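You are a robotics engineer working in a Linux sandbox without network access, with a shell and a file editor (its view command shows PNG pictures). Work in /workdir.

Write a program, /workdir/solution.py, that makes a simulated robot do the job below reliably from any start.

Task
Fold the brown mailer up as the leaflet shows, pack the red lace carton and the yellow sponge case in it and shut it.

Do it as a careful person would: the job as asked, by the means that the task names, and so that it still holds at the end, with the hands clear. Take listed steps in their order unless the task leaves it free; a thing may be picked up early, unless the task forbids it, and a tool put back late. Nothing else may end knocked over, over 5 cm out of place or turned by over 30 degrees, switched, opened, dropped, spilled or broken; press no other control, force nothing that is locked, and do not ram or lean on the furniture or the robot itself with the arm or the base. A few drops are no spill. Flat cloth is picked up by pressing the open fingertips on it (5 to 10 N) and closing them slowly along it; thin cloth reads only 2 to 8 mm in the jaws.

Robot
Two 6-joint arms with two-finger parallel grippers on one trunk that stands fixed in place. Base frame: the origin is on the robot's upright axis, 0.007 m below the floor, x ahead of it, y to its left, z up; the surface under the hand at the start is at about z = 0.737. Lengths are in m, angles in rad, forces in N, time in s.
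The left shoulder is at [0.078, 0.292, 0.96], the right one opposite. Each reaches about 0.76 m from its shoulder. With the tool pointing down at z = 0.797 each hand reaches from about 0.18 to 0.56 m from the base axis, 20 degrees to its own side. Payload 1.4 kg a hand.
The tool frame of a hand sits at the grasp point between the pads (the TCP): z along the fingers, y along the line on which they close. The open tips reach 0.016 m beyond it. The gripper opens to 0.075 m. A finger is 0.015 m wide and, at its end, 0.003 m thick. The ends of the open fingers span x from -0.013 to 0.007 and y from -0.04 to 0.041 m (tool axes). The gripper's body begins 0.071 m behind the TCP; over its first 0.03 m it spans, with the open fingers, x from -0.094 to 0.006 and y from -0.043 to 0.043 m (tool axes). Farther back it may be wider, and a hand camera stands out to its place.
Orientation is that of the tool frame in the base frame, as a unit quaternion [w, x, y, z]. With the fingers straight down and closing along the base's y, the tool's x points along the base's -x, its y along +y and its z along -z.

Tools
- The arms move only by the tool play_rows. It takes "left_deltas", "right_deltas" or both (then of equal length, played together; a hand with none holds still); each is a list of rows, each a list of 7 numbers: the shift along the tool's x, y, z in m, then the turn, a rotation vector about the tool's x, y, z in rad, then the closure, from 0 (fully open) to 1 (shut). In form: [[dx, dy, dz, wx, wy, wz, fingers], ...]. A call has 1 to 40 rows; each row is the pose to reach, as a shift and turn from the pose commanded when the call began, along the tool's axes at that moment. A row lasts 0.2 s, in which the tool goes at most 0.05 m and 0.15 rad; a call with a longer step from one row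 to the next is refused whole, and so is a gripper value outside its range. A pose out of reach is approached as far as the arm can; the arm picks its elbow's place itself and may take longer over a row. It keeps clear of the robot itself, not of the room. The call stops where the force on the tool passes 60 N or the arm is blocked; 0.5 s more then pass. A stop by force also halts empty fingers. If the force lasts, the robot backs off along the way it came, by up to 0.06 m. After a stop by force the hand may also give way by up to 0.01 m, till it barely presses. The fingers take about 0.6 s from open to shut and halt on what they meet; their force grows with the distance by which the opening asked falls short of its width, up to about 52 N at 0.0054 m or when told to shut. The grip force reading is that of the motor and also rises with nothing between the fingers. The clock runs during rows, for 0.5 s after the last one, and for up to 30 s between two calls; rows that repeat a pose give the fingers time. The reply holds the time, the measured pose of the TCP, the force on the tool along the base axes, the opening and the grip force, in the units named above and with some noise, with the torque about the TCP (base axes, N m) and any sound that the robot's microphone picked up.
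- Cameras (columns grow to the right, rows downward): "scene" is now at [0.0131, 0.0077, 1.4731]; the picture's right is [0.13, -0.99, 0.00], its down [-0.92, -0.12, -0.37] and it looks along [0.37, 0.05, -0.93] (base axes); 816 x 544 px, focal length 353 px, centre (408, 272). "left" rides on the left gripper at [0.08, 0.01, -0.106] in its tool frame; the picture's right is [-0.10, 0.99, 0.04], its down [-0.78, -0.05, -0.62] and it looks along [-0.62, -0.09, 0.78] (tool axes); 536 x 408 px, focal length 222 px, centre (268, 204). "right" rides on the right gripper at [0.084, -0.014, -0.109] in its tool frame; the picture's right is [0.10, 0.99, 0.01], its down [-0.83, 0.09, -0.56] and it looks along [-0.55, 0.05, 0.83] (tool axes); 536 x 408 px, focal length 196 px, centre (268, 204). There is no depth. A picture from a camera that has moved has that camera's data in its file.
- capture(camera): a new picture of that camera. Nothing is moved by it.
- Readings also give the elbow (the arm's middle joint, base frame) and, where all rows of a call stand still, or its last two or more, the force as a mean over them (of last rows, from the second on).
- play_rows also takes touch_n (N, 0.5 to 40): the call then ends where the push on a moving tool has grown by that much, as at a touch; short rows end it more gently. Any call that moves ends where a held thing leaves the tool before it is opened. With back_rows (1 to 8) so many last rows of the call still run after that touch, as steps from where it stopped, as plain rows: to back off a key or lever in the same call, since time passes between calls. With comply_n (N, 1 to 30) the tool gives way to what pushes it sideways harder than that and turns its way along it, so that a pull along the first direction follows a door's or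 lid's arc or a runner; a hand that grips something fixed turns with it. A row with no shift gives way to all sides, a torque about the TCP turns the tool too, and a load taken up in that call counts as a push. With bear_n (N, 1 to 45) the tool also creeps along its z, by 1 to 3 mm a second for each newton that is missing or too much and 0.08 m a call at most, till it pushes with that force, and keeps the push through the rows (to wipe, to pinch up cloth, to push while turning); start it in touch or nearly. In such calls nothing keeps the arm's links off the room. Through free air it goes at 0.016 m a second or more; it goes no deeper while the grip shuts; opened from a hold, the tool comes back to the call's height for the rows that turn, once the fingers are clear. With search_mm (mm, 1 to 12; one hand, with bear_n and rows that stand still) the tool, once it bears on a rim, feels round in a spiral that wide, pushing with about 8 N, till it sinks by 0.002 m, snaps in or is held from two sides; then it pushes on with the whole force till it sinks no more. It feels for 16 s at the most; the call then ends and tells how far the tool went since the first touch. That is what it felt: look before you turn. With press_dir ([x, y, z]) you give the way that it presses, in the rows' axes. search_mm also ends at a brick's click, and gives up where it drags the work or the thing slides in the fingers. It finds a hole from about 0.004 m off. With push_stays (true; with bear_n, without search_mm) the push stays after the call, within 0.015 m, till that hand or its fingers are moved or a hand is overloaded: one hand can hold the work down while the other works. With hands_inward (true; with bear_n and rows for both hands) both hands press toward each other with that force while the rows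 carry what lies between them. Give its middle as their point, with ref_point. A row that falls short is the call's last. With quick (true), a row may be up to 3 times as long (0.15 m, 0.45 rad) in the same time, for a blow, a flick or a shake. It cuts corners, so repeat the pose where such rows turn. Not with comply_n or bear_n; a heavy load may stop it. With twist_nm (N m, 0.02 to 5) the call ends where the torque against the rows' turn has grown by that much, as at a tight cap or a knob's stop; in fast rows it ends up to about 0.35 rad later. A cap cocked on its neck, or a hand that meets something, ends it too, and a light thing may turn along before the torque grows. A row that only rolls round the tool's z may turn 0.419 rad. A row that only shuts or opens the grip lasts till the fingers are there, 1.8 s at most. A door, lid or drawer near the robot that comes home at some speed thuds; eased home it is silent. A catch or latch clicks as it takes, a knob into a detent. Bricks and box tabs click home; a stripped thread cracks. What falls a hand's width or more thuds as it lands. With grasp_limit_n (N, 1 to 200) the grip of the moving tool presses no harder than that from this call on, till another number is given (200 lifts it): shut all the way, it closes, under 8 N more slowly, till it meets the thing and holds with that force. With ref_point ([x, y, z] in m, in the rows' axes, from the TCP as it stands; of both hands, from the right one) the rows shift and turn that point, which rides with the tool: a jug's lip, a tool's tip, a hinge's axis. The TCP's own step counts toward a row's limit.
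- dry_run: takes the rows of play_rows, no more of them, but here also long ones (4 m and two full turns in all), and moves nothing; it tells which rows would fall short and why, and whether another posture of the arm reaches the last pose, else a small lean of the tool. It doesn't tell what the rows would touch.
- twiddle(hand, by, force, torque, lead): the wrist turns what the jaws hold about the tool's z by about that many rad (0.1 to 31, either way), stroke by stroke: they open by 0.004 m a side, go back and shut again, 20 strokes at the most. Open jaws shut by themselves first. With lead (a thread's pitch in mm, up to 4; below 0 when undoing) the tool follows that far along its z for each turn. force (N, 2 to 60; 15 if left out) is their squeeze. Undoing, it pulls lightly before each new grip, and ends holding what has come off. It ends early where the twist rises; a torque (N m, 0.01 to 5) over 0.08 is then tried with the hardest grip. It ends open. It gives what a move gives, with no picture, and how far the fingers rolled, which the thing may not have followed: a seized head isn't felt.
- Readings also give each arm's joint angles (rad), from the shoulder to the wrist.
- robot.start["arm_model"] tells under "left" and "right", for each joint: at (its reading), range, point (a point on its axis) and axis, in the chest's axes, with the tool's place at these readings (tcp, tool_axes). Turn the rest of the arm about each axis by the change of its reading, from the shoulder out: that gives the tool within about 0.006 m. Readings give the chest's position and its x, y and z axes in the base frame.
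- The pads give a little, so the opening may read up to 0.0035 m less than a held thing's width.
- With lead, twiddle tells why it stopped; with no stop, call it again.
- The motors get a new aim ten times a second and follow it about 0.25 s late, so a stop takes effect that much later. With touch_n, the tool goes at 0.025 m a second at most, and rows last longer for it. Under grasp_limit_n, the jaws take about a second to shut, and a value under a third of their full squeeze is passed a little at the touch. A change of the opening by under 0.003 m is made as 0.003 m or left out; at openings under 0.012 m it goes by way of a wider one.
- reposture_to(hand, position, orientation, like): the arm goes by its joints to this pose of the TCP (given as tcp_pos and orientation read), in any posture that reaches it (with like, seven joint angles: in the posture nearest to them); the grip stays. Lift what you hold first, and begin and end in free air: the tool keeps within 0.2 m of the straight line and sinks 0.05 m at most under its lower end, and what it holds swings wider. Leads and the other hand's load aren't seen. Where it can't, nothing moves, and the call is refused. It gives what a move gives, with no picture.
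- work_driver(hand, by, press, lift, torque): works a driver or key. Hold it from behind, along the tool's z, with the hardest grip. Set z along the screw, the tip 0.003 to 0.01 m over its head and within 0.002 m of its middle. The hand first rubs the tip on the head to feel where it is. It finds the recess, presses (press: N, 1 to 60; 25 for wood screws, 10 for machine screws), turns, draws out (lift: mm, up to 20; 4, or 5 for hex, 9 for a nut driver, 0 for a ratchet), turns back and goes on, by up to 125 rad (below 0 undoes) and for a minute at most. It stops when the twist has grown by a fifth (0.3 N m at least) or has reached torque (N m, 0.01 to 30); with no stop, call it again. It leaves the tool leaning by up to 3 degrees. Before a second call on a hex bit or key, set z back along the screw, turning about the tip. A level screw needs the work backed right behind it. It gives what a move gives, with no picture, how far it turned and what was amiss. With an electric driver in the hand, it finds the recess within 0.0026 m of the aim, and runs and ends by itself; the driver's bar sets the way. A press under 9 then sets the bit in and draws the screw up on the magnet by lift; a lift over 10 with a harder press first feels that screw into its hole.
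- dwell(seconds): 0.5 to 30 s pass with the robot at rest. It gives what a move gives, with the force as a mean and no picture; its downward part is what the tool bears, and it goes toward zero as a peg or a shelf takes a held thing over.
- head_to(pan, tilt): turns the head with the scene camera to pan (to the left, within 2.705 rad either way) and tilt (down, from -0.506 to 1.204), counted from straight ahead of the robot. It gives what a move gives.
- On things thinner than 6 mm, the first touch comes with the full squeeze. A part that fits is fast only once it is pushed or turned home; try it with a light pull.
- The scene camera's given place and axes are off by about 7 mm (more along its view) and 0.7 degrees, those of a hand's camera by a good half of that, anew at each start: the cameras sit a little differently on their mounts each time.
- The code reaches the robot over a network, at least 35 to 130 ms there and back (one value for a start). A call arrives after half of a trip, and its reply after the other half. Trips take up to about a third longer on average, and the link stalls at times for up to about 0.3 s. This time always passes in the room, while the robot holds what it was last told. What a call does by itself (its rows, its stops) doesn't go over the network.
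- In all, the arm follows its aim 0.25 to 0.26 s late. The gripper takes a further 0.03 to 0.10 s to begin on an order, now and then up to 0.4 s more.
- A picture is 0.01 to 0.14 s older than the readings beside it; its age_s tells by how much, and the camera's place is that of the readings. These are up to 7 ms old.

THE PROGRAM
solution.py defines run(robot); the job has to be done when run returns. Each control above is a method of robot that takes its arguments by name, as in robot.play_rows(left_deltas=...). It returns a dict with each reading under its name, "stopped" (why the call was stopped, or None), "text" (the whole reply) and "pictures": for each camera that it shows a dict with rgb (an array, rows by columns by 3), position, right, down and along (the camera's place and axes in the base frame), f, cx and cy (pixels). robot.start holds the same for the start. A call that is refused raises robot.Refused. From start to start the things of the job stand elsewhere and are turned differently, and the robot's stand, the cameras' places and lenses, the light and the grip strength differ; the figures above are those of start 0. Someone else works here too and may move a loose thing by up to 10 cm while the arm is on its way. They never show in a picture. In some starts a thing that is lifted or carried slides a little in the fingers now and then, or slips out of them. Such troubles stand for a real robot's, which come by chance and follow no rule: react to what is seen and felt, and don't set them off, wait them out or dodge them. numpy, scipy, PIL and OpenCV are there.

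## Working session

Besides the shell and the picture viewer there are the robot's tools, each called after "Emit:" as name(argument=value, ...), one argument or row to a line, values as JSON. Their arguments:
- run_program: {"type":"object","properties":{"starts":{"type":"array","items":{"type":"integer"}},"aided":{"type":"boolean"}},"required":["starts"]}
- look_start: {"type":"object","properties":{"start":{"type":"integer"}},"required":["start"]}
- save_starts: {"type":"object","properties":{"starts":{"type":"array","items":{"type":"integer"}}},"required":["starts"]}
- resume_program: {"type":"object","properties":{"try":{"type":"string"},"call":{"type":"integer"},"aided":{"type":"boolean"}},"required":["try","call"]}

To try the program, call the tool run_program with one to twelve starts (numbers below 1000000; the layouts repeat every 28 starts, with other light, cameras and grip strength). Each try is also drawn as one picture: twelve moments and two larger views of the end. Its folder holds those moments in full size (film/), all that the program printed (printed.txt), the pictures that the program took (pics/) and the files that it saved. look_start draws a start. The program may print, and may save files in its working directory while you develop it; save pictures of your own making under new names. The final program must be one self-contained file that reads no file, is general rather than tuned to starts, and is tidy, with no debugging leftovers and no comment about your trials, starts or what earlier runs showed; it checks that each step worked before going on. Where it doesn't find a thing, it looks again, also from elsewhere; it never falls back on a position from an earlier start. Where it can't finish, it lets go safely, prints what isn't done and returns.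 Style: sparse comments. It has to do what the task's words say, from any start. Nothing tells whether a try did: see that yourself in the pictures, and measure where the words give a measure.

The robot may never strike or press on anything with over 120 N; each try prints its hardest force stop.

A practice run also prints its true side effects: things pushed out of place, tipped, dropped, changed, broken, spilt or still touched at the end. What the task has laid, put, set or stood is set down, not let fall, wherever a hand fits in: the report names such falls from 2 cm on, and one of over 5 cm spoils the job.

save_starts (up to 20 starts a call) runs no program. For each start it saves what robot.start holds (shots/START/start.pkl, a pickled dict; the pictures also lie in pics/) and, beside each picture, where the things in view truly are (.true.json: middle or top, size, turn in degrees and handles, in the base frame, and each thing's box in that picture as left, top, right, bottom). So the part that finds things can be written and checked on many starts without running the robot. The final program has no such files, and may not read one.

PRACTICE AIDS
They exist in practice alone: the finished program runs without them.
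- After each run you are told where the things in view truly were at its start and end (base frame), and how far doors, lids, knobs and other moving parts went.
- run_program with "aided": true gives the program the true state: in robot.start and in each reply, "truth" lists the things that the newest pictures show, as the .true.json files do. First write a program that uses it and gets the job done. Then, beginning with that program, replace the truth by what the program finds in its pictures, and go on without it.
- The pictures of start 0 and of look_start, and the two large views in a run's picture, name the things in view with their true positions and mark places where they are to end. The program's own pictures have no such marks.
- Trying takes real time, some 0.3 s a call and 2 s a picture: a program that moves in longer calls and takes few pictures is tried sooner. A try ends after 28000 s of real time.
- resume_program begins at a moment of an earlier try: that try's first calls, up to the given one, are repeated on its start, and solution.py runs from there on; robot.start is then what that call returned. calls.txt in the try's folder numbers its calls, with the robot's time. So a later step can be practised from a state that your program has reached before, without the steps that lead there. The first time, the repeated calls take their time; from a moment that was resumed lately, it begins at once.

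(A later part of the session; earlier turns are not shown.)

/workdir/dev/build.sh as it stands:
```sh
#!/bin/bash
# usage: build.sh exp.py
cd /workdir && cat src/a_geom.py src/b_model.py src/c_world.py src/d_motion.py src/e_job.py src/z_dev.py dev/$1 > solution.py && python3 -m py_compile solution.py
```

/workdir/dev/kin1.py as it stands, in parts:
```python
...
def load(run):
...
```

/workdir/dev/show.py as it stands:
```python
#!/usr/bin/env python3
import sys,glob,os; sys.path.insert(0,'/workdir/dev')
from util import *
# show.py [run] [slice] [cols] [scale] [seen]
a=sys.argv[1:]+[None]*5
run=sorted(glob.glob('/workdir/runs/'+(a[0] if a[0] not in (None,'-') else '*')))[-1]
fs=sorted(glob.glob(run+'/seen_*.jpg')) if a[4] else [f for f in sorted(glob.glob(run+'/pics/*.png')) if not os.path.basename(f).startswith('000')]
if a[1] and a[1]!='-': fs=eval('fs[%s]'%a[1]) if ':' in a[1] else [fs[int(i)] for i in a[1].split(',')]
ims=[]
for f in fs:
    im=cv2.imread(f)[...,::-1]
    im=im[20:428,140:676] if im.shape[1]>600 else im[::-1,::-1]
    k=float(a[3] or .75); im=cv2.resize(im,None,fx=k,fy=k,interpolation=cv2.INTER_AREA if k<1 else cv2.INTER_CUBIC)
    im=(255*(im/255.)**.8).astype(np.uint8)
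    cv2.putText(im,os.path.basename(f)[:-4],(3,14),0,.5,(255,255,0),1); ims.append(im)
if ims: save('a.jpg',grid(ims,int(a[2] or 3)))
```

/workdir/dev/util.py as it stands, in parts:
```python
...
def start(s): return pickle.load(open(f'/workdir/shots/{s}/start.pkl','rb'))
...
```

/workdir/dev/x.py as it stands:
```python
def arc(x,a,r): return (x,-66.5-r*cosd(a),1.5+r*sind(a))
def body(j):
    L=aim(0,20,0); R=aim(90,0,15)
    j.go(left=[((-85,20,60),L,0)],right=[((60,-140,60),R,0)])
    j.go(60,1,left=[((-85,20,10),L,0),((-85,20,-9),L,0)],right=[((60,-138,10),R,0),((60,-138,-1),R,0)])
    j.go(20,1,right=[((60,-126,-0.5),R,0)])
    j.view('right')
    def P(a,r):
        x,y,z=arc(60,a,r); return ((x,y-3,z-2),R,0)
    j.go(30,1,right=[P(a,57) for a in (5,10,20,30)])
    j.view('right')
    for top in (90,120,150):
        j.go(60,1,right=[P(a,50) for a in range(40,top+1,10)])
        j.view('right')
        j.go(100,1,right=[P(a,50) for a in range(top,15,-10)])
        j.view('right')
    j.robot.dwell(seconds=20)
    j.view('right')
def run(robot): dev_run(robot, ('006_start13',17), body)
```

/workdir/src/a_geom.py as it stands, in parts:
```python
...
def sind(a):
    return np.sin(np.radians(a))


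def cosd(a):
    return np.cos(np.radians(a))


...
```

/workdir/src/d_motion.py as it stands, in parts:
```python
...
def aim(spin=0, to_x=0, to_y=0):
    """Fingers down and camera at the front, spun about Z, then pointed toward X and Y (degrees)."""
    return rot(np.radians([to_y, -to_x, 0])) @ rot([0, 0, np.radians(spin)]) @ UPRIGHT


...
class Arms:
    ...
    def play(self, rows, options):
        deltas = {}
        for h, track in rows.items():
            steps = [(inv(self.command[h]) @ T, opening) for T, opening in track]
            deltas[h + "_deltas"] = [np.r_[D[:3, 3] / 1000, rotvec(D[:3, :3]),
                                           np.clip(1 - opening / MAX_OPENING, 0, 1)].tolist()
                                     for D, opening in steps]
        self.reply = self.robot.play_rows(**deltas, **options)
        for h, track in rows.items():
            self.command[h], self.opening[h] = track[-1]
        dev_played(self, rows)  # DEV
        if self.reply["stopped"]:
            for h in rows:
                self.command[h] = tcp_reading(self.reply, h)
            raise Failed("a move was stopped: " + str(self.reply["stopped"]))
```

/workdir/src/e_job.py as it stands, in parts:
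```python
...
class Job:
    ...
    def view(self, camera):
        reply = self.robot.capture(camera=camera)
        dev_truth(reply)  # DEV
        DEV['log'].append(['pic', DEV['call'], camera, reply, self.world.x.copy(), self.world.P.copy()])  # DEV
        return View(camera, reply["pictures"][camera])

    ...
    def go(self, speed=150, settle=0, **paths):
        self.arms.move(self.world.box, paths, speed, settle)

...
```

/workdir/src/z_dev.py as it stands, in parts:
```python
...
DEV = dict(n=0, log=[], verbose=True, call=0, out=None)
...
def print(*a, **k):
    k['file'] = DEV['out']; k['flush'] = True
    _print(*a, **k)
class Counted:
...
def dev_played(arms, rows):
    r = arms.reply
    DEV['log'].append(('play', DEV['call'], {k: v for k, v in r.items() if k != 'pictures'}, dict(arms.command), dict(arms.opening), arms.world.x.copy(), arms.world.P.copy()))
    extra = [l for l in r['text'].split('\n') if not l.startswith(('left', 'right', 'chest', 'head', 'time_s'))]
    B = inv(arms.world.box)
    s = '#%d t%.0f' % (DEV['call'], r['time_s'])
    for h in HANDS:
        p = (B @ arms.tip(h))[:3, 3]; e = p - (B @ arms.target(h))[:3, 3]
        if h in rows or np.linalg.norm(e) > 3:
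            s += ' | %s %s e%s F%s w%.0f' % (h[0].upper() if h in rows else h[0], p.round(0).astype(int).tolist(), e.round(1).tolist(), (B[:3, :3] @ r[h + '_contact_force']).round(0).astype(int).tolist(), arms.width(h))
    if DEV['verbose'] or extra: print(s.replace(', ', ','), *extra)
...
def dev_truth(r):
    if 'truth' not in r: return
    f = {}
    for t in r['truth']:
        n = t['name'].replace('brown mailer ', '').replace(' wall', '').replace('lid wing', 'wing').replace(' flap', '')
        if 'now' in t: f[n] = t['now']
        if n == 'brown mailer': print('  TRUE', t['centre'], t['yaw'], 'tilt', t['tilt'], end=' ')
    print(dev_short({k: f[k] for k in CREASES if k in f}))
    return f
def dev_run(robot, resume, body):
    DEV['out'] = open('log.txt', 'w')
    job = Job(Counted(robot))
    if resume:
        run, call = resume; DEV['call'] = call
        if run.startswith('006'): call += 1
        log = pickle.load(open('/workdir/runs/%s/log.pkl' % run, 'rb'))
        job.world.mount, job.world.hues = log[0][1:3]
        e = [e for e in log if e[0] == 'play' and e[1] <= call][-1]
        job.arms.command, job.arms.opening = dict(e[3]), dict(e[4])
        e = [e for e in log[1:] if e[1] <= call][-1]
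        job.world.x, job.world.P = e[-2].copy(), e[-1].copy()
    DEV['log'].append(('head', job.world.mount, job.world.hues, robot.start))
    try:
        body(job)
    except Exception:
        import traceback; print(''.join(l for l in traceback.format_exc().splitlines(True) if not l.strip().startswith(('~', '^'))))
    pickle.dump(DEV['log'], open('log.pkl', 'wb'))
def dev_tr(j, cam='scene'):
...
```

Emit:
resume_program(
  try="006_start13",
  call=17,
  aided=true,
)

```text
start 13: the program crashed; ended at 17 s after 0 calls; force stops 0; side effects: none; picture: runs/007_start13/film.png
truly, at the start (base frame, m): brown mailer middle [0.386, 0.013, 0.733], turned -95.0 degrees; red lace carton middle [0.41, 0.41, 0.741], turned 165.0 degrees; brown mailer inside top [0.39, 0.013, 0.735], turned -95.0 degrees; yellow sponge case middle [0.406, -0.316, 0.741], turned -24.0 degrees; brown mailer right front ear middle [0.278, -0.113, 0.733], turned to -0.0 degrees (shut 90.0, open 0.0); brown mailer left wall top middle [0.402, 0.187, 0.733], turned to 0.0 degrees (shut 90.0, open 0.0); brown mailer left outer wall middle [0.399, 0.152, 0.733], turned to 0.0 degrees (shut 90.0, open 0.0); brown mailer left front ear middle [0.302, 0.156, 0.733], turned to -0.0 degrees (shut 90.0, open 0.0); brown mailer right outer wall middle [0.374, -0.126, 0.733], turned to 0.0 degrees (shut 90.0, open 0.0); brown mailer left inner wall middle [0.405, 0.221, 0.733], turned to 0.0 degrees (shut 90.0, open 0.0); brown mailer right wall top middle [0.371, -0.161, 0.733], turned to 0.0 degrees (shut 90.0, open 0.0); brown mailer right inner wall middle [0.368, -0.195, 0.733], turned to 0.0 degrees (shut 90.0, open 0.0); brown mailer front wall middle [0.289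, 0.022, 0.733], turned to 0.0 degrees (shut 90.0, open 0.0); brown mailer left back ear middle [0.495, 0.139, 0.733], turned to 0.0 degrees (shut 90.0, open 0.0); brown mailer right back ear middle [0.471, -0.13, 0.733], turned to 0.0 degrees (shut 90.0, open 0.0); brown mailer back wall middle [0.484, 0.004, 0.733], turned to -0.0 degrees (shut 90.0, open 0.0)
truly, at the end (base frame, m): brown mailer middle [0.386, 0.013, 0.733], turned -95.0 degrees; red lace carton middle [0.41, 0.41, 0.741], turned 165.0 degrees; brown mailer inside top [0.39, 0.013, 0.735], turned -95.0 degrees; yellow sponge case middle [0.406, -0.316, 0.741], turned -24.0 degrees; brown mailer left outer wall middle [0.399, 0.152, 0.733], turned to 0.0 degrees (shut 90.0, open 0.0); brown mailer left wall top middle [0.402, 0.187, 0.733], turned to 0.0 degrees (shut 90.0, open 0.0); brown mailer right wall top middle [0.371, -0.161, 0.733], turned to 0.0 degrees (shut 90.0, open 0.0); brown mailer right outer wall middle [0.374, -0.126, 0.733], turned to 0.0 degrees (shut 90.0, open 0.0); brown mailer left inner wall middle [0.405, 0.221, 0.733], turned to 0.0 degrees (shut 90.0, open 0.0); brown mailer right inner wall middle [0.368, -0.195, 0.733], turned to 0.0 degrees (shut 90.0, open 0.0); brown mailer right back ear middle [0.471, -0.13, 0.733], turned to 0.0 degrees (shut 90.0, open 0.0); brown mailer left back ear middle [0.495, 0.139, 0.733], turned to 0.0 degrees (shut 90.0, open 0.0); brown mailer left front ear middle [0.302, 0.156, 0.733], turned to -0.0 degrees (shut 90.0, open 0.0); brown mailer right front ear middle [0.278, -0.113, 0.733], turned to -0.0 degrees (shut 90.0, open 0.0); brown mailer right lid wing middle [0.571, -0.125, 0.733], turned to 0.0 degrees (shut 90.0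, open 0.0); brown mailer back wall middle [0.484, 0.004, 0.733], turned to -0.0 degrees (shut 90.0, open 0.0)
truly, parts that move: brown mailer right front ear turns from 90 (shut) to 0 (open) degrees: -0 at the start, -0 to -0 on the way, -0 at the end; brown mailer left wall top turns from 90 (shut) to 0 (open) degrees: 0 at the start, 0 to 0 on the way, 0 at the end; brown mailer left outer wall turns from 90 (shut) to 0 (open) degrees: 0 at the start, 0 to 0 on the way, 0 at the end; brown mailer left front ear turns from 90 (shut) to 0 (open) degrees: -0 at the start, -0 to -0 on the way, -0 at the end; brown mailer right outer wall turns from 90 (shut) to 0 (open) degrees: 0 at the start, 0 to 0 on the way, 0 at the end; brown mailer left inner wall turns from 90 (shut) to 0 (open) degrees: 0 at the start, 0 to 0 on the way, 0 at the end; brown mailer right wall top turns from 90 (shut) to 0 (open) degrees: 0 at the start, 0 to 0 on the way, 0 at the end; brown mailer right inner wall turns from 90 (shut) to 0 (open) degrees: 0 at the start, 0 to 0 on the way, 0 at the end
Traceback (most recent call last):
  File "solution.py", line 648, in run
    def run(robot): dev_run(robot, ('006_start13',17), body)
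                    ~~~~~~~^^^^^^^^^^^^^^^^^^^^^^^^^^^^^^^^^
  File "solution.py", line 612, in dev_run
    job = Job(Counted(robot))
  File "solution.py", line 514, in __init__
    self.world = World(robot.start)
                 ~~~~~^^^^^^^^^^^^^
  File "solution.py", line 278, in __init__
    self.mount = {h: inv(tcp_reading(start, h)) @ camera_reading(start["pictures"][h]) for h in HANDS}
                                                                 ~~~~~~~~~~~~~~~~~^^^
KeyError: 'left'
```

```bash
cd /workdir && dev/log; dev/show.py
```

```text
/workdir/runs/007_start13
```

View /workdir/pics/a.jpg

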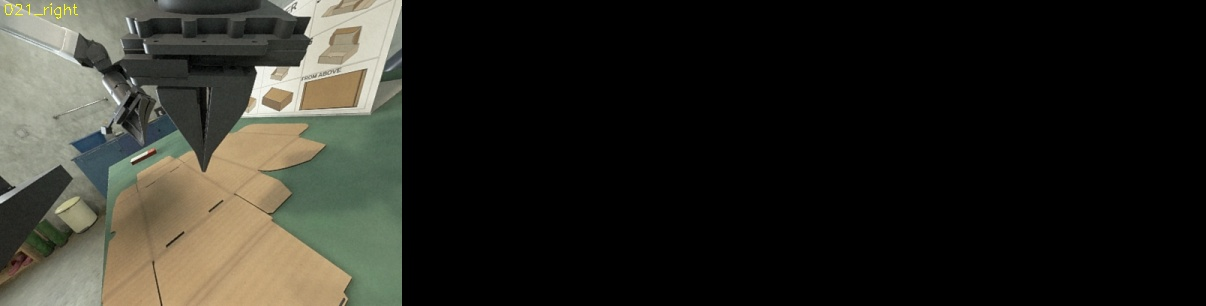

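```bash
cd /workdir && python3 - <<'EOF'
s=open('src/z_dev.py').read()
a=s.index("def dev_run"); b=s.index("    try:\n        body")
s=s[:a]+'''def dev_run(robot, resume, body):
    DEV['out'] = open('log.txt', 'w')
    robot = Counted(robot)
    if resume:
        run, call = resume; DEV['call'] = call
        log = pickle.load(open('/workdir/runs/%s/log.pkl' % run, 'rb'))
        if run.startswith('006'): log = log[:1] + [(e[0], e[1] - 1, *e[2:]) for e in log[1:]]
        robot.start = log[0][3]
    job = Job(robot)
    if resume:
        job.world.mount, job.world.hues = log[0][1:3]
        e = [e for e in log if e[0] == 'play' and e[1] <= call][-1]
        job.arms.command, job.arms.opening, job.arms.reply = dict(e[3]), dict(e[4]), e[2]
        e = [e for e in log[1:] if e[1] <= call][-1]
        job.world.x, job.world.P = e[-2].copy(), e[-1].copy()
    DEV['log'].append(('head', job.world.mount, job.world.hues, robot.start))
    if resume: DEV['log'] += [e for e in log[1:] if e[1] <= call and e[0] == 'play']
'''+s[b:]
open('src/z_dev.py','w').write(s)
EOF
dev/build.sh x.py
```

```text
(no output)
```

Emit:
resume_program(
  try="006_start13",
  call=17,
  aided=true,
)

```text
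start 13: the program ran to its end; ended at 64 s after 20 calls; force stops 0; side effects: mailer is still touched; picture: runs/008_start13/film.png
truly, at the start (base frame, m): brown mailer middle [0.386, 0.013, 0.733], turned -95.0 degrees; red lace carton middle [0.41, 0.41, 0.741], turned 165.0 degrees; brown mailer inside top [0.39, 0.013, 0.735], turned -95.0 degrees; yellow sponge case middle [0.406, -0.316, 0.741], turned -24.0 degrees; brown mailer right front ear middle [0.278, -0.113, 0.733], turned to -0.0 degrees (shut 90.0, open 0.0); brown mailer left wall top middle [0.402, 0.187, 0.733], turned to 0.0 degrees (shut 90.0, open 0.0); brown mailer left outer wall middle [0.399, 0.152, 0.733], turned to 0.0 degrees (shut 90.0, open 0.0); brown mailer left front ear middle [0.302, 0.156, 0.733], turned to -0.0 degrees (shut 90.0, open 0.0); brown mailer right outer wall middle [0.374, -0.126, 0.733], turned to 0.0 degrees (shut 90.0, open 0.0); brown mailer left inner wall middle [0.405, 0.221, 0.733], turned to 0.0 degrees (shut 90.0, open 0.0); brown mailer right wall top middle [0.371, -0.161, 0.733], turned to 0.0 degrees (shut 90.0, open 0.0); brown mailer right inner wall middle [0.368, -0.195, 0.733], turned to 0.0 degrees (shut 90.0, open 0.0); brown mailer front wall middle [0.289, 0.022, 0.733], turned to 0.0 degrees (shut 90.0, open 0.0); brown mailer left back ear middle [0.495, 0.139, 0.733], turned to 0.0 degrees (shut 90.0, open 0.0); brown mailer right back ear middle [0.471, -0.13, 0.733], turned to 0.0 degrees (shut 90.0, open 0.0); brown mailer back wall middle [0.484, 0.004, 0.733], turned to -0.0 degrees (shut 90.0, open 0.0)
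truly, at the end (base frame, m): brown mailer middle [0.386, 0.013, 0.733], turned -95.0 degrees; brown mailer inside top [0.39, 0.012, 0.735], turned -95.0 degrees; yellow sponge case middle [0.406, -0.316, 0.741], turned -24.0 degrees; brown mailer left outer wall middle [0.399, 0.152, 0.733], turned to 0.0 degrees (shut 90.0, open 0.0); brown mailer front wall middle [0.289, 0.021, 0.733], turned to 0.0 degrees (shut 90.0, open 0.0); brown mailer right front ear middle [0.278, -0.113, 0.733], turned to -0.0 degrees (shut 90.0, open 0.0); brown mailer left wall top middle [0.402, 0.187, 0.733], turned to -0.0 degrees (shut 90.0, open 0.0); brown mailer left back ear middle [0.495, 0.138, 0.733], turned to 0.0 degrees (shut 90.0, open 0.0); brown mailer back wall middle [0.484, 0.004, 0.733], turned to 0.0 degrees (shut 90.0, open 0.0); brown mailer left inner wall middle [0.405, 0.221, 0.733], turned to -0.0 degrees (shut 90.0, open 0.0); brown mailer left front ear middle [0.302, 0.156, 0.733], turned to 0.0 degrees (shut 90.0, open 0.0); brown mailer right outer wall middle [0.374, -0.127, 0.733], turned to -0.0 degrees (shut 90.0, open 0.0); brown mailer right wall top middle [0.371, -0.162, 0.733], turned to -0.0 degrees (shut 90.0, open 0.0); brown mailer left lid wing middle [0.592, 0.115, 0.733], turned to 0.0 degrees (shut 90.0, open 0.0); brown mailer right inner wall middle [0.368, -0.196, 0.733], turned to -0.0 degrees (shut 90.0, open 0.0); brown mailer lid middle [0.58, -0.005, 0.733], turned to -0.0 degrees (shut 90.0, open 0.0)
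truly, parts that move: brown mailer right front ear turns from 90 (shut) to 0 (open) degrees: -0 at the start, -0 to -0 on the way, -0 at the end; brown mailer left wall top turns from 90 (shut) to 0 (open) degrees: 0 at the start, 0 to 0 on the way, -0 at the end; brown mailer left outer wall turns from 90 (shut) to 0 (open) degrees: 0 at the start, 0 to 0 on the way, 0 at the end; brown mailer left front ear turns from 90 (shut) to 0 (open) degrees: -0 at the start, -0 to -0 on the way, 0 at the end; brown mailer right outer wall turns from 90 (shut) to 0 (open) degrees: 0 at the start, 0 to 0 on the way, -0 at the end; brown mailer left inner wall turns from 90 (shut) to 0 (open) degrees: 0 at the start, 0 to 0 on the way, -0 at the end; brown mailer right wall top turns from 90 (shut) to 0 (open) degrees: 0 at the start, 0 to 0 on the way, -0 at the end; brown mailer right inner wall turns from 90 (shut) to 0 (open) degrees: 0 at the start, 0 to 0 on the way, -0 at the end
```

```bash
cd /workdir && dev/log; dev/show.py - 1:
```

```text
/workdir/runs/008_start13
#18 t20 | L [-84,20,61] e[0.7,-0.1,1.2] F[-2,-6,2] w0 | R [60,-141,61] e[-0.2,-0.7,0.7] F[5,-1,2] w0
#19 t22 | L [-84,19,2] e[1.3,-1.2,10.6] F[-5,-3,17] w0 | R [59,-139,0] e[-0.5,-0.5,1.1] F[0,0,2] w0
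#20 t23 | l [-84,19,2] e[1.4,-1.0,10.6] F[-4,-3,17] w0 | R [61,-129,-1] e[0.7,-3.1,-0.2] F[3,-4,3] w0
  TRUE [0.386, 0.013, 0.733] -95.0 tilt 0 front=-0 back=0 lid=-0 Lfe=0 Lbe=0 Lwing=0 Louter=0 Ltop=-0 Linner=-0 Rfe=-0 Router=-0 Rtop=-0
#22 t25 | l [-84,19,2] e[1.4,-1.2,10.6] F[-5,-3,18] w0 | R [58,-120,28] e[-1.9,-0.8,0.2] F[4,-2,0] w0
  TRUE [0.386, 0.013, 0.733] -95.0 tilt 0 front=0 back=0 lid=-0 Lfe=0 Lbe=0 Lwing=0 Louter=0 Ltop=-0 Linner=-0 Rfe=-0 Router=-0 Rtop=-0
#24 t27 | l [-84,19,2] e[1.5,-1.2,10.6] F[-5,-2,16] w0 | R [60,-70,50] e[0.1,-0.7,0.4] F[3,-2,1] w0
  TRUE [0.386, 0.013, 0.733] -95.0 tilt 0 front=0 back=0 Lfe=0 Lbe=0 Lwing=0 Louter=0 Ltop=-0 Linner=-0 Rfe=-0 Router=-0 Rtop=-0 Rinner=-0
#26 t30 | l [-84,19,2] e[1.5,-1.2,10.6] F[-5,-2,17] w0 | R [60,-116,17] e[0.4,0.2,0.6] F[0,0,1] w0
  TRUE [0.386, 0.013, 0.733] -95.0 tilt 0 front=0 back=0 Lfe=0 Lbe=0 Lwing=0 Louter=0 Ltop=-0 Linner=-0 Rfe=-0 Router=-0 Rtop=-0 Rinner=-0
#28 t33 | l [-84,19,2] e[1.5,-1.2,10.6] F[-6,-1,17] w0 | R [61,-45,43] e[1.3,-0.2,0.5] F[5,-4,2] w0
  TRUE [0.386, 0.013, 0.733] -95.0 tilt 0 front=0 back=0 Lfe=0 Lbe=0 Louter=0 Ltop=-0 Linner=-0 Rfe=-0 Rbe=-0 Router=-0 Rtop=-0 Rinner=-0
#30 t36 | l [-83,19,2] e[1.6,-1.2,10.6] F[-5,-2,18] w0 | R [60,-117,18] e[0.5,-0.5,1.8] F[-1,2,1] w0
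  TRUE [0.386, 0.013, 0.733] -95.0 tilt 0 front=0 back=0 Lfe=0 Lbe=0 Lwing=0 Louter=0 Ltop=-0 Linner=-0 Rfe=-0 Router=-0 Rtop=-0 Rinner=-0
#32 t39 | l [-83,19,2] e[1.6,-1.2,10.6] F[-5,-2,16] w0 | R [61,-26,25] e[1.5,0.2,1.0] F[3,-3,1] w0
  TRUE [0.386, 0.013, 0.733] -95.0 tilt 0 front=0 back=0 Lfe=0 Lbe=0 Louter=0 Ltop=-0 Linner=-0 Rfe=-0 Rbe=-0 Router=-0 Rtop=-0 Rinner=-0
#34 t43 | l [-83,19,2] e[1.6,-1.2,10.6] F[-6,-1,17] w0 | R [60,-116,17] e[-0.4,0.2,0.8] F[0,0,1] w0
  TRUE [0.386, 0.013, 0.733] -95.0 tilt 0 front=0 back=0 Lfe=0 Lbe=0 Lwing=0 Louter=0 Ltop=-0 Linner=-0 Rfe=-0 Router=-0 Rtop=-0 Rinner=-0
  TRUE [0.386, 0.013, 0.733] -95.0 tilt 0 front=0 back=0 Lfe=0 Lbe=0 Lwing=0 Louter=0 Ltop=-0 Linner=-0 Rfe=-0 Router=-0 Rtop=-0 Rinner=-0
```

View /workdir/pics/a.jpg

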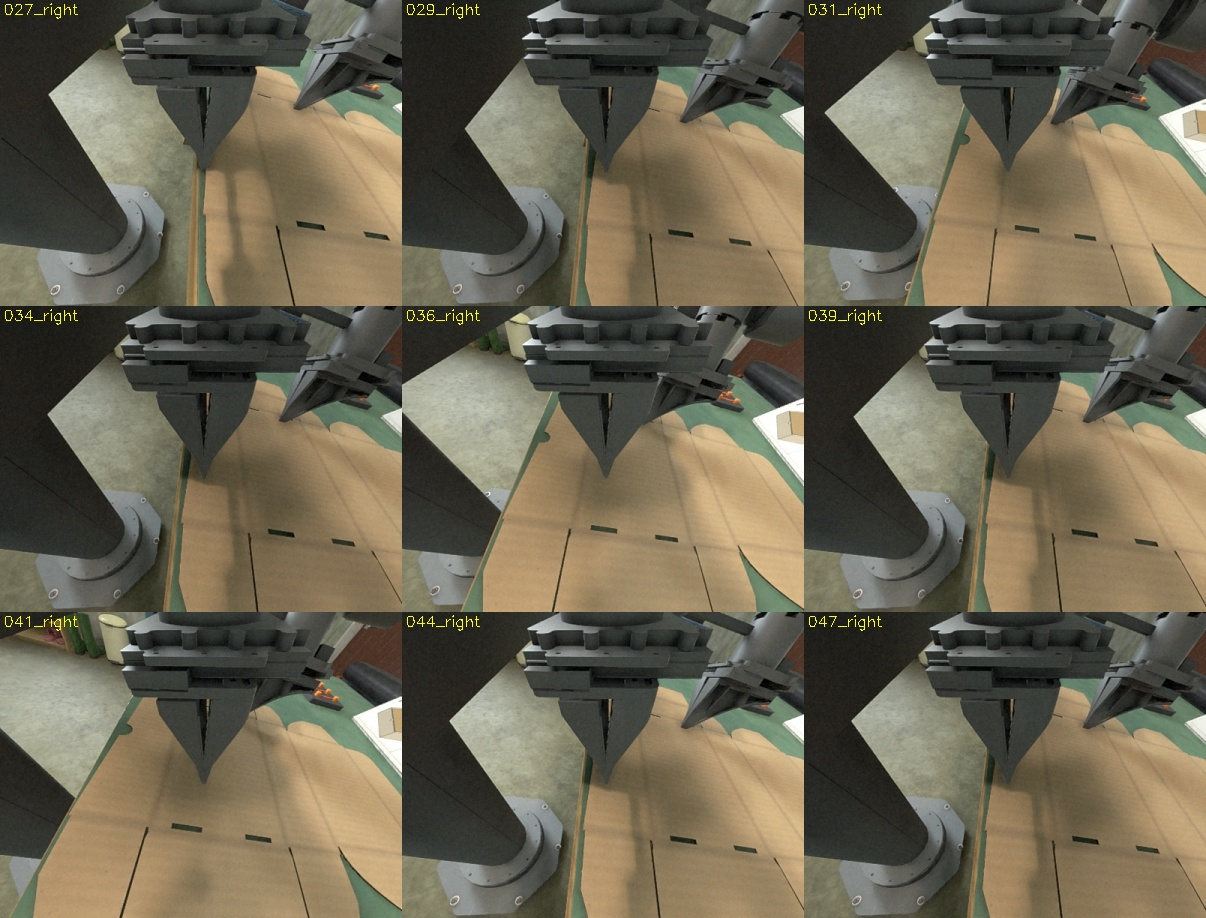

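```bash
cd /workdir && sed -i 's/for k in CREASES if k in f}/for k in CREASES if k in f and abs(f[k]) > 0.6}/' src/z_dev.py && cat >> src/z_dev.py <<'EOF'
def dev_f(j, cam):
    j.view(cam)
    r = DEV['log'][-1][3]
    return {t['name'].replace('brown mailer ', '').replace(' wall', '').replace('lid wing', 'wing').replace(' flap', ''): t['now'] for t in r['truth'] if 'now' in t}
EOF
cat > dev/x.py <<'EOF'
def arc(x,a,r): return (x,-66.5-r*cosd(a),1.5+r*sind(a))
def body(j):
    L=aim(0,20,0); X=40
    j.go(left=[((-85,20,60),L,0)],right=[((X,-140,60),aim(90,0,15),0)])
    j.go(60,1,left=[((-85,20,10),L,0),((-85,20,-16),L,0)])
    for tilt,pre in ((15,8),(35,5),(35,10),(55,8),(15,14),(35,16),(0,14)):
        print('try',tilt,pre)
        R=aim(90,0,tilt)
        j.go(60,1,right=[((X,-138,25),R,0),((X,-137,-1),R,0)])
        j.go(20,1,right=[((X,-130+pre,-1.5),R,0)])
        j.go(20,1,right=[((X,-130+pre+1,10),R,0)])
        f=dev_f(j,'right')
        if f['front']>4: break
    else: return
    def P(a,r):
        x,y,z=arc(X,a,r); return ((x,y-1,z-2),R,0)
    j.go(30,1,right=[P(a,63-pre) for a in (20,30)])
    j.view('right')
    for top in (90,120,150):
        j.go(60,1,right=[P(a,50) for a in range(40,top+1,10)])
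        j.view('right')
        j.go(100,1,right=[P(a,50) for a in range(top,15,-10)])
        j.view('right')
    j.robot.dwell(seconds=20)
    j.view('right')
def run(robot): dev_run(robot, ('006_start13',17), body)
EOF
dev/build.sh x.py
```

```text
(no output)
```

Emit:
resume_program(
  try="006_start13",
  call=17,
  aided=true,
)

```text
start 13: the program ran to its end; ended at 57 s after 30 calls; force stops 0; side effects: mailer is still touched; picture: runs/009_start13/film.png
truly, at the start (base frame, m): brown mailer middle [0.386, 0.013, 0.733], turned -95.0 degrees; red lace carton middle [0.41, 0.41, 0.741], turned 165.0 degrees; brown mailer inside top [0.39, 0.013, 0.735], turned -95.0 degrees; yellow sponge case middle [0.406, -0.316, 0.741], turned -24.0 degrees; brown mailer right front ear middle [0.278, -0.113, 0.733], turned to -0.0 degrees (shut 90.0, open 0.0); brown mailer left wall top middle [0.402, 0.187, 0.733], turned to 0.0 degrees (shut 90.0, open 0.0); brown mailer left outer wall middle [0.399, 0.152, 0.733], turned to 0.0 degrees (shut 90.0, open 0.0); brown mailer left front ear middle [0.302, 0.156, 0.733], turned to -0.0 degrees (shut 90.0, open 0.0); brown mailer right outer wall middle [0.374, -0.126, 0.733], turned to 0.0 degrees (shut 90.0, open 0.0); brown mailer left inner wall middle [0.405, 0.221, 0.733], turned to 0.0 degrees (shut 90.0, open 0.0); brown mailer right wall top middle [0.371, -0.161, 0.733], turned to 0.0 degrees (shut 90.0, open 0.0); brown mailer right inner wall middle [0.368, -0.195, 0.733], turned to 0.0 degrees (shut 90.0, open 0.0); brown mailer front wall middle [0.289, 0.022, 0.733], turned to 0.0 degrees (shut 90.0, open 0.0); brown mailer left back ear middle [0.495, 0.139, 0.733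], turned to 0.0 degrees (shut 90.0, open 0.0); brown mailer right back ear middle [0.471, -0.13, 0.733], turned to 0.0 degrees (shut 90.0, open 0.0); brown mailer back wall middle [0.484, 0.004, 0.733], turned to -0.0 degrees (shut 90.0, open 0.0)
truly, at the end (base frame, m): brown mailer middle [0.386, 0.012, 0.733], turned -95.0 degrees; brown mailer inside top [0.39, 0.012, 0.735], turned -95.0 degrees; yellow sponge case middle [0.406, -0.316, 0.741], turned -24.0 degrees; brown mailer left outer wall middle [0.399, 0.152, 0.733], turned to 0.0 degrees (shut 90.0, open 0.0); brown mailer front wall middle [0.289, 0.021, 0.733], turned to 0.0 degrees (shut 90.0, open 0.0); brown mailer left wall top middle [0.402, 0.186, 0.733], turned to -0.0 degrees (shut 90.0, open 0.0); brown mailer left back ear middle [0.495, 0.138, 0.733], turned to 0.0 degrees (shut 90.0, open 0.0); brown mailer right front ear middle [0.278, -0.113, 0.733], turned to -0.0 degrees (shut 90.0, open 0.0); brown mailer back wall middle [0.484, 0.004, 0.733], turned to 0.0 degrees (shut 90.0, open 0.0); brown mailer left inner wall middle [0.405, 0.221, 0.733], turned to -0.0 degrees (shut 90.0, open 0.0); brown mailer left front ear middle [0.302, 0.155, 0.733], turned to 0.0 degrees (shut 90.0, open 0.0); brown mailer right outer wall middle [0.374, -0.127, 0.733], turned to 0.0 degrees (shut 90.0, open 0.0); brown mailer right wall top middle [0.371, -0.162, 0.733], turned to -0.0 degrees (shut 90.0, open 0.0); brown mailer left lid wing middle [0.592, 0.115, 0.733], turned to 0.0 degrees (shut 90.0, open 0.0); brown mailer lid middle [0.58, -0.005, 0.733], turned to -0.0 degrees (shut 90.0, open 0.0); brown mailer right inner wall middle [0.367, -0.196, 0.733], turned to -0.0 degrees (shut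 90.0, open 0.0)
truly, parts that move: brown mailer right front ear turns from 90 (shut) to 0 (open) degrees: -0 at the start, -0 to -0 on the way, -0 at the end; brown mailer left wall top turns from 90 (shut) to 0 (open) degrees: 0 at the start, 0 to 0 on the way, -0 at the end; brown mailer left outer wall turns from 90 (shut) to 0 (open) degrees: 0 at the start, 0 to 0 on the way, 0 at the end; brown mailer left front ear turns from 90 (shut) to 0 (open) degrees: -0 at the start, -0 to -0 on the way, 0 at the end; brown mailer right outer wall turns from 90 (shut) to 0 (open) degrees: 0 at the start, 0 to 0 on the way, 0 at the end; brown mailer left inner wall turns from 90 (shut) to 0 (open) degrees: 0 at the start, 0 to 0 on the way, -0 at the end; brown mailer right wall top turns from 90 (shut) to 0 (open) degrees: 0 at the start, 0 to 0 on the way, -0 at the end; brown mailer right inner wall turns from 90 (shut) to 0 (open) degrees: 0 at the start, 0 to 0 on the way, -0 at the end
```

```bash
cd /workdir && dev/log; dev/show.py - 1:
```

```text
/workdir/runs/009_start13
#18 t20 | L [-84,19,61] e[0.7,-0.6,1.1] F[-2,-6,2] w0 | R [40,-141,61] e[-0.3,-1.3,0.6] F[-3,1,0] w0
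#19 t22 | L [-83,18,0] e[1.7,-2.0,15.9] F[-9,0,28] w0
try 15 8
#20 t24 | l [-83,18,0] e[1.7,-2.0,15.9] F[-9,0,28] w0 | R [39,-138,0] e[-0.7,-0.9,1.1] F[0,-1,2] w0
#21 t26 | l [-83,18,0] e[1.8,-1.9,15.8] F[-8,1,28] w0 | R [40,-135,-1] e[0.4,-13.0,0.5] F[0,-8,9] w0
#22 t27 | l [-83,18,0] e[1.7,-2.1,15.9] F[-8,1,28] w0 | R [40,-123,9] e[0.2,-2.3,-1.1] F[-1,0,-1] w0
  TRUE [0.386, 0.013, 0.733] -95.0 tilt 0 
try 35 5
#24 t28 | l [-83,18,0] e[1.8,-2.2,15.9] F[-9,1,28] w0 | R [40,-133,24] e[0.2,4.2,24.7] F[-3,3,2] w0
#25 t30 | l [-83,18,0] e[1.8,-2.2,15.9] F[-9,0,27] w0 | R [41,-123,23] e[0.9,2.1,24.4] F[3,0,2] w0
#26 t31 | l [-83,18,0] e[1.8,-2.2,15.9] F[-9,1,28] w0 | R [41,-121,33] e[0.8,3.1,22.9] F[0,0,-2] w0
  TRUE [0.386, 0.013, 0.733] -95.0 tilt 0 
try 35 10
#28 t33 | l [-83,18,0] e[2.0,-2.0,16.0] F[-8,1,28] w0 | R [40,-134,24] e[0.3,3.3,25.2] F[0,0,4] w0
#29 t35 | l [-83,18,0] e[2.0,-2.0,16.0] F[-9,1,27] w0 | R [41,-117,22] e[1.0,2.6,23.0] F[2,0,1] w0
#30 t36 | l [-83,18,0] e[2.1,-2.0,16.0] F[-9,0,28] w0 | R [40,-115,32] e[-0.1,3.7,22.5] F[1,-1,-1] w0
  TRUE [0.386, 0.013, 0.733] -95.0 tilt 0 
try 55 8
#32 t37 | l [-83,18,0] e[2.2,-2.0,15.9] F[-10,0,27] w0 | R [39,-122,41] e[-0.8,15.1,42.5] F[2,1,3] w0
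#33 t39 | l [-83,18,0] e[2.1,-1.7,16.3] F[-9,0,26] w0 | R [41,-109,35] e[1.0,13.1,37.0] F[1,-1,0] w0
#34 t40 | l [-83,18,0] e[2.1,-1.7,16.3] F[-9,0,27] w0 | R [41,-105,45] e[0.6,15.6,35.0] F[0,0,-2] w0
  TRUE [0.386, 0.013, 0.733] -95.0 tilt 0 
try 15 14
#36 t43 | l [-83,18,0] e[2.2,-1.7,16.3] F[-9,2,26] w0 | R [42,-123,40] e[2.2,14.5,40.8] F[2,0,1] w0
#37 t45 | l [-83,18,0] e[2.2,-1.7,16.3] F[-9,1,27] w0 | R [42,-105,33] e[1.7,11.4,34.4] F[2,-2,0] w0
#38 t46 | l [-83,18,0] e[2.2,-1.7,16.3] F[-8,1,27] w0 | R [42,-99,42] e[2.4,16.0,32.3] F[0,-1,-1] w0
  TRUE [0.386, 0.013, 0.733] -95.0 tilt 0 
try 35 16
#40 t48 | l [-83,18,0] e[2.3,-1.8,16.3] F[-9,1,27] w0 | R [40,-123,40] e[-0.2,14.3,41.0] F[1,0,2] w0
#41 t50 | l [-83,18,0] e[2.3,-1.8,16.3] F[-9,1,27] w0 | R [41,-102,34] e[0.8,12.3,35.1] F[3,-1,1] w0
#42 t52 | l [-83,18,0] e[2.3,-1.8,16.3] F[-8,1,26] w0 | R [41,-98,43] e[1.0,15.2,33.1] F[1,-1,-1] w0
  TRUE [0.386, 0.012, 0.733] -95.0 tilt 0 
try 0 14
#44 t54 | l [-83,18,0] e[2.4,-1.8,16.3] F[-9,1,26] w0 | R [42,-122,39] e[2.2,14.9,39.5] F[0,1,1] w0
#45 t56 | l [-83,18,0] e[2.4,-1.8,16.3] F[-8,1,27] w0 | R [42,-104,33] e[1.7,11.7,34.3] F[2,-2,0] w0
#46 t57 | l [-83,18,0] e[2.4,-1.8,16.3] F[-8,2,27] w0 | R [43,-100,42] e[2.5,14.7,32.3] F[0,0,-1] w0
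  TRUE [0.386, 0.012, 0.733] -95.0 tilt 0 
```

```bash
cd /workdir && python3 -c "
import sys; sys.path.insert(0,'dev')
from util import *
p=start(0)['pictures']['scene']
for u,v in [(131,441),(703,523),(200,298),(440,326),(160,350)]:
    d=p['along']+p['right']*(u-408)/p['f']+p['down']*(v-272)/p['f']; print(p['position']+d*(0.893-p['position'][2])/d[2])
log=pickle.load(open('runs/009_start13/log.pkl','rb'))
print([e for e in log if e[0]=='play' and e[1]==24][0][2]['text'])
"
python3 - <<'EOF'
s=open('/workdir/src/d_motion.py').read()
s=s.replace("        self.reply = self.robot.play_rows","        dev_dry(self.robot, deltas)  # DEV\n        self.reply = self.robot.play_rows")
open('/workdir/src/d_motion.py','w').write(s)
EOF
cat >> src/z_dev.py <<'EOF'
def dev_dry(robot, deltas):
    r = robot.dry_run(**deltas)
    if r['text'] not in DEV.setdefault('dry', set()): print('DRY', {k: v for k, v in r.items() if k != 'truth'})
    DEV['dry'].add(r['text'])
EOF
cat > dev/x.py <<'EOF'
def arc(x,a,r): return (x,-66.5-r*cosd(a),1.5+r*sind(a))
def body(j):
    L=aim(0,20,0); X=90
    j.go(left=[((-85,20,60),L,0)],right=[((X,-140,60),aim(90,0,15),0)])
    j.go(60,1,left=[((-85,20,10),L,0),((-85,20,-16),L,0)])
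    for tilt,pre in ((15,10),(15,16),(22,16),(0,16)):
        print('try',tilt,pre)
        R=aim(90,0,tilt)
        j.go(60,1,right=[((X,-135,25),R,0),((X,-135,-1),R,0)])
        j.view('right')
        j.go(20,1,right=[((X,-130,0.5),R,0),((X,-130+pre,0.5),R,0)])
        j.go(20,1,right=[((X,-130+pre+1,12),R,0)])
        f=dev_f(j,'right')
        if f['front']>4: break
    else: return
    def P(a,r):
        x,y,z=arc(X,a,r); return ((x,y-1,z-2),R,0)
    j.go(30,1,right=[P(a,63-pre) for a in (20,30)])
    j.view('right')
    for top in (90,120,150):
        j.go(60,1,right=[P(a,50) for a in range(40,top+1,10)])
        j.view('right')
        j.go(100,1,right=[P(a,50) for a in range(top,15,-10)])
        j.view('right')
    j.robot.dwell(seconds=20)
    j.view('right')
def run(robot): dev_run(robot, ('006_start13',17), body)
EOF
dev/build.sh x.py
```

```text
[-0.078  0.411  0.893]
[-0.075 -0.414  0.893]
[0.149 0.386 0.893]
[ 0.153 -0.028  0.893]
[0.055 0.42  0.893]
time_s: 28.2
left_tcp_pos: [0.4116, 0.0949, 0.7469]
left_orientation: [0.003, 0.059, 0.978, -0.202]
left_contact_force: [1.7, 8.6, 27.6]
left_moment: [0.03, 0.0, -0.02]
left_width: 0.0
left_gripper_force: 41.4
left_joint angles: [0.347, 0.852, 0.0, 1.644, 0.518, 1.183, 0.253]
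left_elbow: [0.2659, 0.2261, 1.134]
right_tcp_pos: [0.249, -0.0205, 0.7752]
right_orientation: [0.173, -0.659, 0.698, -0.22]
right_contact_force: [3.6, 2.3, 2.3]
right_moment: [0.16, 0.47, -0.07]
right_width: 0.0
right_gripper_force: 41.5
right_joint angles: [1.272, 0.63, 0.0, 2.012, 0.403, 2.131, -0.271]
right_elbow: [0.112, -0.1319, 1.173]
right hand out of reach, approached as far as the arm can: row 3 (row 3: the arm would meet the robot's body; short by 0.004 m and 0.07 rad)
right joints allow a turn about the tool's z of: [0.175, 0.0]
chest position: [-0.0003, -0.0001, 0.96]
chest axes: [[1.0, 0.0, 0.0003], [0.0, 1.0, -0.0001], [-0.0003, 0.0001, 1.0]]
head pan, tilt: [0.084, 1.089]
```

Emit:
resume_program(
  try="006_start13",
  call=17,
  aided=true,
)

```text
start 13: the program ran to its end; ended at 45 s after 36 calls; force stops 0; side effects: mailer is still touched; picture: runs/010_start13/film.png
truly, at the start (base frame, m): brown mailer middle [0.386, 0.013, 0.733], turned -95.0 degrees; red lace carton middle [0.41, 0.41, 0.741], turned 165.0 degrees; brown mailer inside top [0.39, 0.013, 0.735], turned -95.0 degrees; yellow sponge case middle [0.406, -0.316, 0.741], turned -24.0 degrees; brown mailer right front ear middle [0.278, -0.113, 0.733], turned to -0.0 degrees (shut 90.0, open 0.0); brown mailer left wall top middle [0.402, 0.187, 0.733], turned to 0.0 degrees (shut 90.0, open 0.0); brown mailer left outer wall middle [0.399, 0.152, 0.733], turned to 0.0 degrees (shut 90.0, open 0.0); brown mailer left front ear middle [0.302, 0.156, 0.733], turned to -0.0 degrees (shut 90.0, open 0.0); brown mailer right outer wall middle [0.374, -0.126, 0.733], turned to 0.0 degrees (shut 90.0, open 0.0); brown mailer left inner wall middle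 [0.405, 0.221, 0.733], turned to 0.0 degrees (shut 90.0, open 0.0); brown mailer right wall top middle [0.371, -0.161, 0.733], turned to 0.0 degrees (shut 90.0, open 0.0); brown mailer right inner wall middle [0.368, -0.195, 0.733], turned to 0.0 degrees (shut 90.0, open 0.0); brown mailer front wall middle [0.289, 0.022, 0.733], turned to 0.0 degrees (shut 90.0, open 0.0); brown mailer left back ear middle [0.495, 0.139, 0.733], turned to 0.0 degrees (shut 90.0, open 0.0); brown mailer right back ear middle [0.471, -0.13, 0.733], turned to 0.0 degrees (shut 90.0, open 0.0); brown mailer back wall middle [0.484, 0.004, 0.733], turned to -0.0 degrees (shut 90.0, open 0.0)
truly, at the end (base frame, m): brown mailer middle [0.387, 0.012, 0.733], turned -94.0 degrees; brown mailer inside top [0.391, 0.011, 0.735], turned -94.0 degrees; yellow sponge case middle [0.406, -0.316, 0.741], turned -24.0 degrees; brown mailer left outer wall middle [0.398, 0.151, 0.733], turned to 0.0 degrees (shut 90.0, open 0.0); brown mailer right front ear middle [0.28, -0.115, 0.733], turned to 0.0 degrees (shut 90.0, open 0.0); brown mailer left wall top middle [0.401, 0.186, 0.733], turned to -0.0 degrees (shut 90.0, open 0.0); brown mailer left back ear middle [0.494, 0.139, 0.733], turned to 0.0 degrees (shut 90.0, open 0.0); brown mailer front wall middle [0.29, 0.019, 0.733], turned to -0.0 degrees (shut 90.0, open 0.0); brown mailer back wall middle [0.485, 0.004, 0.733], turned to 0.0 degrees (shut 90.0, open 0.0); brown mailer left inner wall middle [0.404, 0.22, 0.733], turned to -0.0 degrees (shut 90.0, open 0.0); brown mailer left front ear middle [0.301, 0.154, 0.733], turned to 0.0 degrees (shut 90.0, open 0.0); brown mailer right outer wall middle [0.377, -0.128, 0.733], turned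 to 0.0 degrees (shut 90.0, open 0.0); brown mailer right wall top middle [0.374, -0.163, 0.733], turned to 0.0 degrees (shut 90.0, open 0.0); brown mailer right inner wall middle [0.371, -0.197, 0.733], turned to 0.0 degrees (shut 90.0, open 0.0); brown mailer left lid wing middle [0.592, 0.117, 0.733], turned to 0.0 degrees (shut 90.0, open 0.0); brown mailer lid middle [0.581, -0.003, 0.733], turned to -0.0 degrees (shut 90.0, open 0.0)
truly, parts that move: brown mailer right front ear turns from 90 (shut) to 0 (open) degrees: -0 at the start, -0 to -0 on the way, 0 at the end; brown mailer left wall top turns from 90 (shut) to 0 (open) degrees: 0 at the start, 0 to 0 on the way, -0 at the end; brown mailer left outer wall turns from 90 (shut) to 0 (open) degrees: 0 at the start, 0 to 0 on the way, 0 at the end; brown mailer left front ear turns from 90 (shut) to 0 (open) degrees: -0 at the start, -0 to -0 on the way, 0 at the end; brown mailer right outer wall turns from 90 (shut) to 0 (open) degrees: 0 at the start, 0 to 0 on the way, 0 at the end; brown mailer left inner wall turns from 90 (shut) to 0 (open) degrees: 0 at the start, 0 to 0 on the way, -0 at the end; brown mailer right wall top turns from 90 (shut) to 0 (open) degrees: 0 at the start, 0 to 0 on the way, 0 at the end; brown mailer right inner wall turns from 90 (shut) to 0 (open) degrees: 0 at the start, 0 to 0 on the way, 0 at the end
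```

```bash
cd /workdir && dev/log | sed 's/| l [^|]*//'; dev/show.py - 1:
```

```text
/workdir/runs/010_start13
DRY {'stopped': None, 'text': 'every row is in reach', 'every row is in reach': '', 'pictures': {}}
#19 t20 | L [-85,20,61] e[0.3,-0.2,1.2] F[-2,-6,2] w0 | R [90,-141,60] e[0.0,-1.5,0.2] F[5,-2,2] w0
#21 t22 | L [-83,18,0] e[1.5,-2.4,16.0] F[-9,1,27] w0
try 15 10
#23 t24 | R [89,-136,0] e[-1.2,-0.5,0.7] F[1,-1,2] w0
  TRUE [0.386, 0.013, 0.733] -95.0 tilt 0 
#26 t26 | R [91,-129,-1] e[1.5,-8.7,-1.8] F[1,-5,1] w0
#28 t28 | R [90,-121,11] e[-0.1,-1.5,-1.3] F[0,0,-2] w0
  TRUE [0.386, 0.013, 0.733] -95.0 tilt 0 
try 15 16
#31 t30 | R [90,-135,0] e[-0.3,-0.4,0.9] F[0,0,2] w0
  TRUE [0.386, 0.013, 0.733] -95.0 tilt 0 
#34 t32 | R [91,-128,-2] e[0.6,-14.0,-2.2] F[1,-7,5] w0
#36 t33 | R [91,-115,11] e[1.4,-2.5,-1.5] F[-2,-1,-2] w0
  TRUE [0.387, 0.012, 0.733] -95.0 tilt 0 
try 22 16
#39 t35 | R [90,-135,-1] e[0.3,-0.3,0.2] F[0,0,2] w0
  TRUE [0.387, 0.012, 0.733] -95.0 tilt 0 
#42 t38 | R [91,-127,-1] e[1.3,-13.0,-1.9] F[-3,-10,9] w0
#44 t39 | R [92,-115,10] e[1.7,-2.0,-2.1] F[-1,0,-1] w0
  TRUE [0.387, 0.012, 0.733] -94.0 tilt 0 
try 0 16
#47 t41 | R [90,-135,-1] e[0.2,-0.0,0.0] F[0,0,2] w0
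  TRUE [0.387, 0.012, 0.733] -94.0 tilt 0 
#50 t43 | R [92,-118,1] e[1.6,-3.7,0.5] F[2,-3,2] w0
#52 t45 | R [89,-115,10] e[-0.7,-2.0,-2.2] F[1,-1,-2] w0
  TRUE [0.387, 0.012, 0.733] -94.0 tilt 0 
```

```bash
cd /workdir && sed -i '/dev_dry(self/d' src/d_motion.py && python3 - <<'EOF'
s=open('/workdir/src/z_dev.py').read()
s=s.replace("('left', 'right', 'chest', 'head', 'time_s')","('left_', 'right_', 'left joints', 'right joints', 'chest', 'head', 'time_s')")
s=s.replace("if h in rows or np.linalg.norm(e) > 3:","if h in rows or np.linalg.norm(e - DEV.get('e' + h, e)) > 1.5:\n            DEV['e' + h] = e")
open('/workdir/src/z_dev.py','w').write(s)
EOF
cat > dev/x.py <<'EOF'
def pad(p,R,w,toward):
    y=R[:,1]*np.sign(R[:,1]@toward)
    return (np.array(p)+y*w/2,R,w)
def body(j):
    L=aim(0,20,0)
    j.go(left=[((20,-90,60),L,0)],right=[((200,-92,60),aim(0,-20,0),40)])
    j.go(60,1,left=[((20,-90,10),L,0),((20,-90,-14),L,0)])
    for tilt,pre in ((15,8),(35,8),(55,8),(70,8)):
        print('try',tilt,pre)
        R=aim(0,-tilt,0)
        P=lambda x,z: pad((x,-92,z+3*sind(tilt)),R,75,(-1,0,0))
        j.go(80,1,right=[P(180,25),P(176,-2)])
        j.go(20,1,right=[P(168-pre,-1.5)])
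        j.view('right')
        for z in (1.5,4,8,14):
            j.go(20,0,right=[P(168-pre,z)])
            f=dev_f(j,'right')
            if z>3 and f['right front ear']<1: break
        j.go(80,0,right=[P(185,25)])
def run(robot): dev_run(robot, ('006_start13',17), body)
EOF
dev/build.sh x.py
```

```text
(no output)
```

Emit:
resume_program(
  try="006_start13",
  call=17,
  aided=true,
)

```text
start 13: the program ran to its end; ended at 47 s after 34 calls; force stops 0; side effects: mailer front is still touched; picture: runs/011_start13/film.png
truly, at the start (base frame, m): brown mailer middle [0.386, 0.013, 0.733], turned -95.0 degrees; red lace carton middle [0.41, 0.41, 0.741], turned 165.0 degrees; brown mailer inside top [0.39, 0.013, 0.735], turned -95.0 degrees; yellow sponge case middle [0.406, -0.316, 0.741], turned -24.0 degrees; brown mailer right front ear middle [0.278, -0.113, 0.733], turned to -0.0 degrees (shut 90.0, open 0.0); brown mailer left wall top middle [0.402, 0.187, 0.733], turned to 0.0 degrees (shut 90.0, open 0.0); brown mailer left outer wall middle [0.399, 0.152, 0.733], turned to 0.0 degrees (shut 90.0, open 0.0); brown mailer left front ear middle [0.302, 0.156, 0.733], turned to -0.0 degrees (shut 90.0, open 0.0); brown mailer right outer wall middle [0.374, -0.126, 0.733], turned to 0.0 degrees (shut 90.0, open 0.0); brown mailer left inner wall middle [0.405, 0.221, 0.733], turned to 0.0 degrees (shut 90.0, open 0.0); brown mailer right wall top middle [0.371, -0.161, 0.733], turned to 0.0 degrees (shut 90.0, open 0.0); brown mailer right inner wall middle [0.368, -0.195, 0.733], turned to 0.0 degrees (shut 90.0, open 0.0); brown mailer front wall middle [0.289, 0.022, 0.733], turned to 0.0 degrees (shut 90.0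, open 0.0); brown mailer left back ear middle [0.495, 0.139, 0.733], turned to 0.0 degrees (shut 90.0, open 0.0); brown mailer right back ear middle [0.471, -0.13, 0.733], turned to 0.0 degrees (shut 90.0, open 0.0); brown mailer back wall middle [0.484, 0.004, 0.733], turned to -0.0 degrees (shut 90.0, open 0.0)
truly, at the end (base frame, m): brown mailer middle [0.386, 0.013, 0.733], turned -95.0 degrees; red lace carton middle [0.41, 0.41, 0.741], turned 165.0 degrees; brown mailer inside top [0.39, 0.012, 0.735], turned -95.0 degrees; yellow sponge case middle [0.406, -0.316, 0.741], turned -24.0 degrees; brown mailer front wall middle [0.289, 0.021, 0.733], turned to 0.0 degrees (shut 90.0, open 0.0); brown mailer right front ear middle [0.278, -0.113, 0.733], turned to 0.0 degrees (shut 90.0, open 0.0); brown mailer right wall top middle [0.371, -0.162, 0.733], turned to -0.0 degrees (shut 90.0, open 0.0); brown mailer right inner wall middle [0.367, -0.196, 0.733], turned to -0.0 degrees (shut 90.0, open 0.0); brown mailer right outer wall middle [0.374, -0.127, 0.733], turned to 0.0 degrees (shut 90.0, open 0.0); brown mailer left front ear middle [0.302, 0.156, 0.733], turned to 0.0 degrees (shut 90.0, open 0.0); brown mailer left outer wall middle [0.399, 0.152, 0.733], turned to 0.0 degrees (shut 90.0, open 0.0); brown mailer back wall middle [0.484, 0.004, 0.733], turned to -0.0 degrees (shut 90.0, open 0.0); brown mailer right back ear middle [0.47, -0.13, 0.733], turned to -0.0 degrees (shut 90.0, open 0.0); brown mailer left wall top middle [0.402, 0.187, 0.733], turned to -0.0 degrees (shut 90.0, open 0.0); brown mailer left back ear middle [0.495, 0.138, 0.733], turned to -0.0 degrees (shut 90.0, open 0.0); brown mailer left inner wall middle [0.405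, 0.221, 0.733], turned to -0.0 degrees (shut 90.0, open 0.0)
truly, parts that move: brown mailer right front ear turns from 90 (shut) to 0 (open) degrees: -0 at the start, -0 to -0 on the way, 0 at the end; brown mailer left wall top turns from 90 (shut) to 0 (open) degrees: 0 at the start, 0 to 0 on the way, -0 at the end; brown mailer left outer wall turns from 90 (shut) to 0 (open) degrees: 0 at the start, 0 to 0 on the way, 0 at the end; brown mailer left front ear turns from 90 (shut) to 0 (open) degrees: -0 at the start, -0 to -0 on the way, 0 at the end; brown mailer right outer wall turns from 90 (shut) to 0 (open) degrees: 0 at the start, 0 to 0 on the way, 0 at the end; brown mailer left inner wall turns from 90 (shut) to 0 (open) degrees: 0 at the start, 0 to 0 on the way, -0 at the end; brown mailer right wall top turns from 90 (shut) to 0 (open) degrees: 0 at the start, 0 to 0 on the way, -0 at the end; brown mailer right inner wall turns from 90 (shut) to 0 (open) degrees: 0 at the start, 0 to 0 on the way, -0 at the end
```

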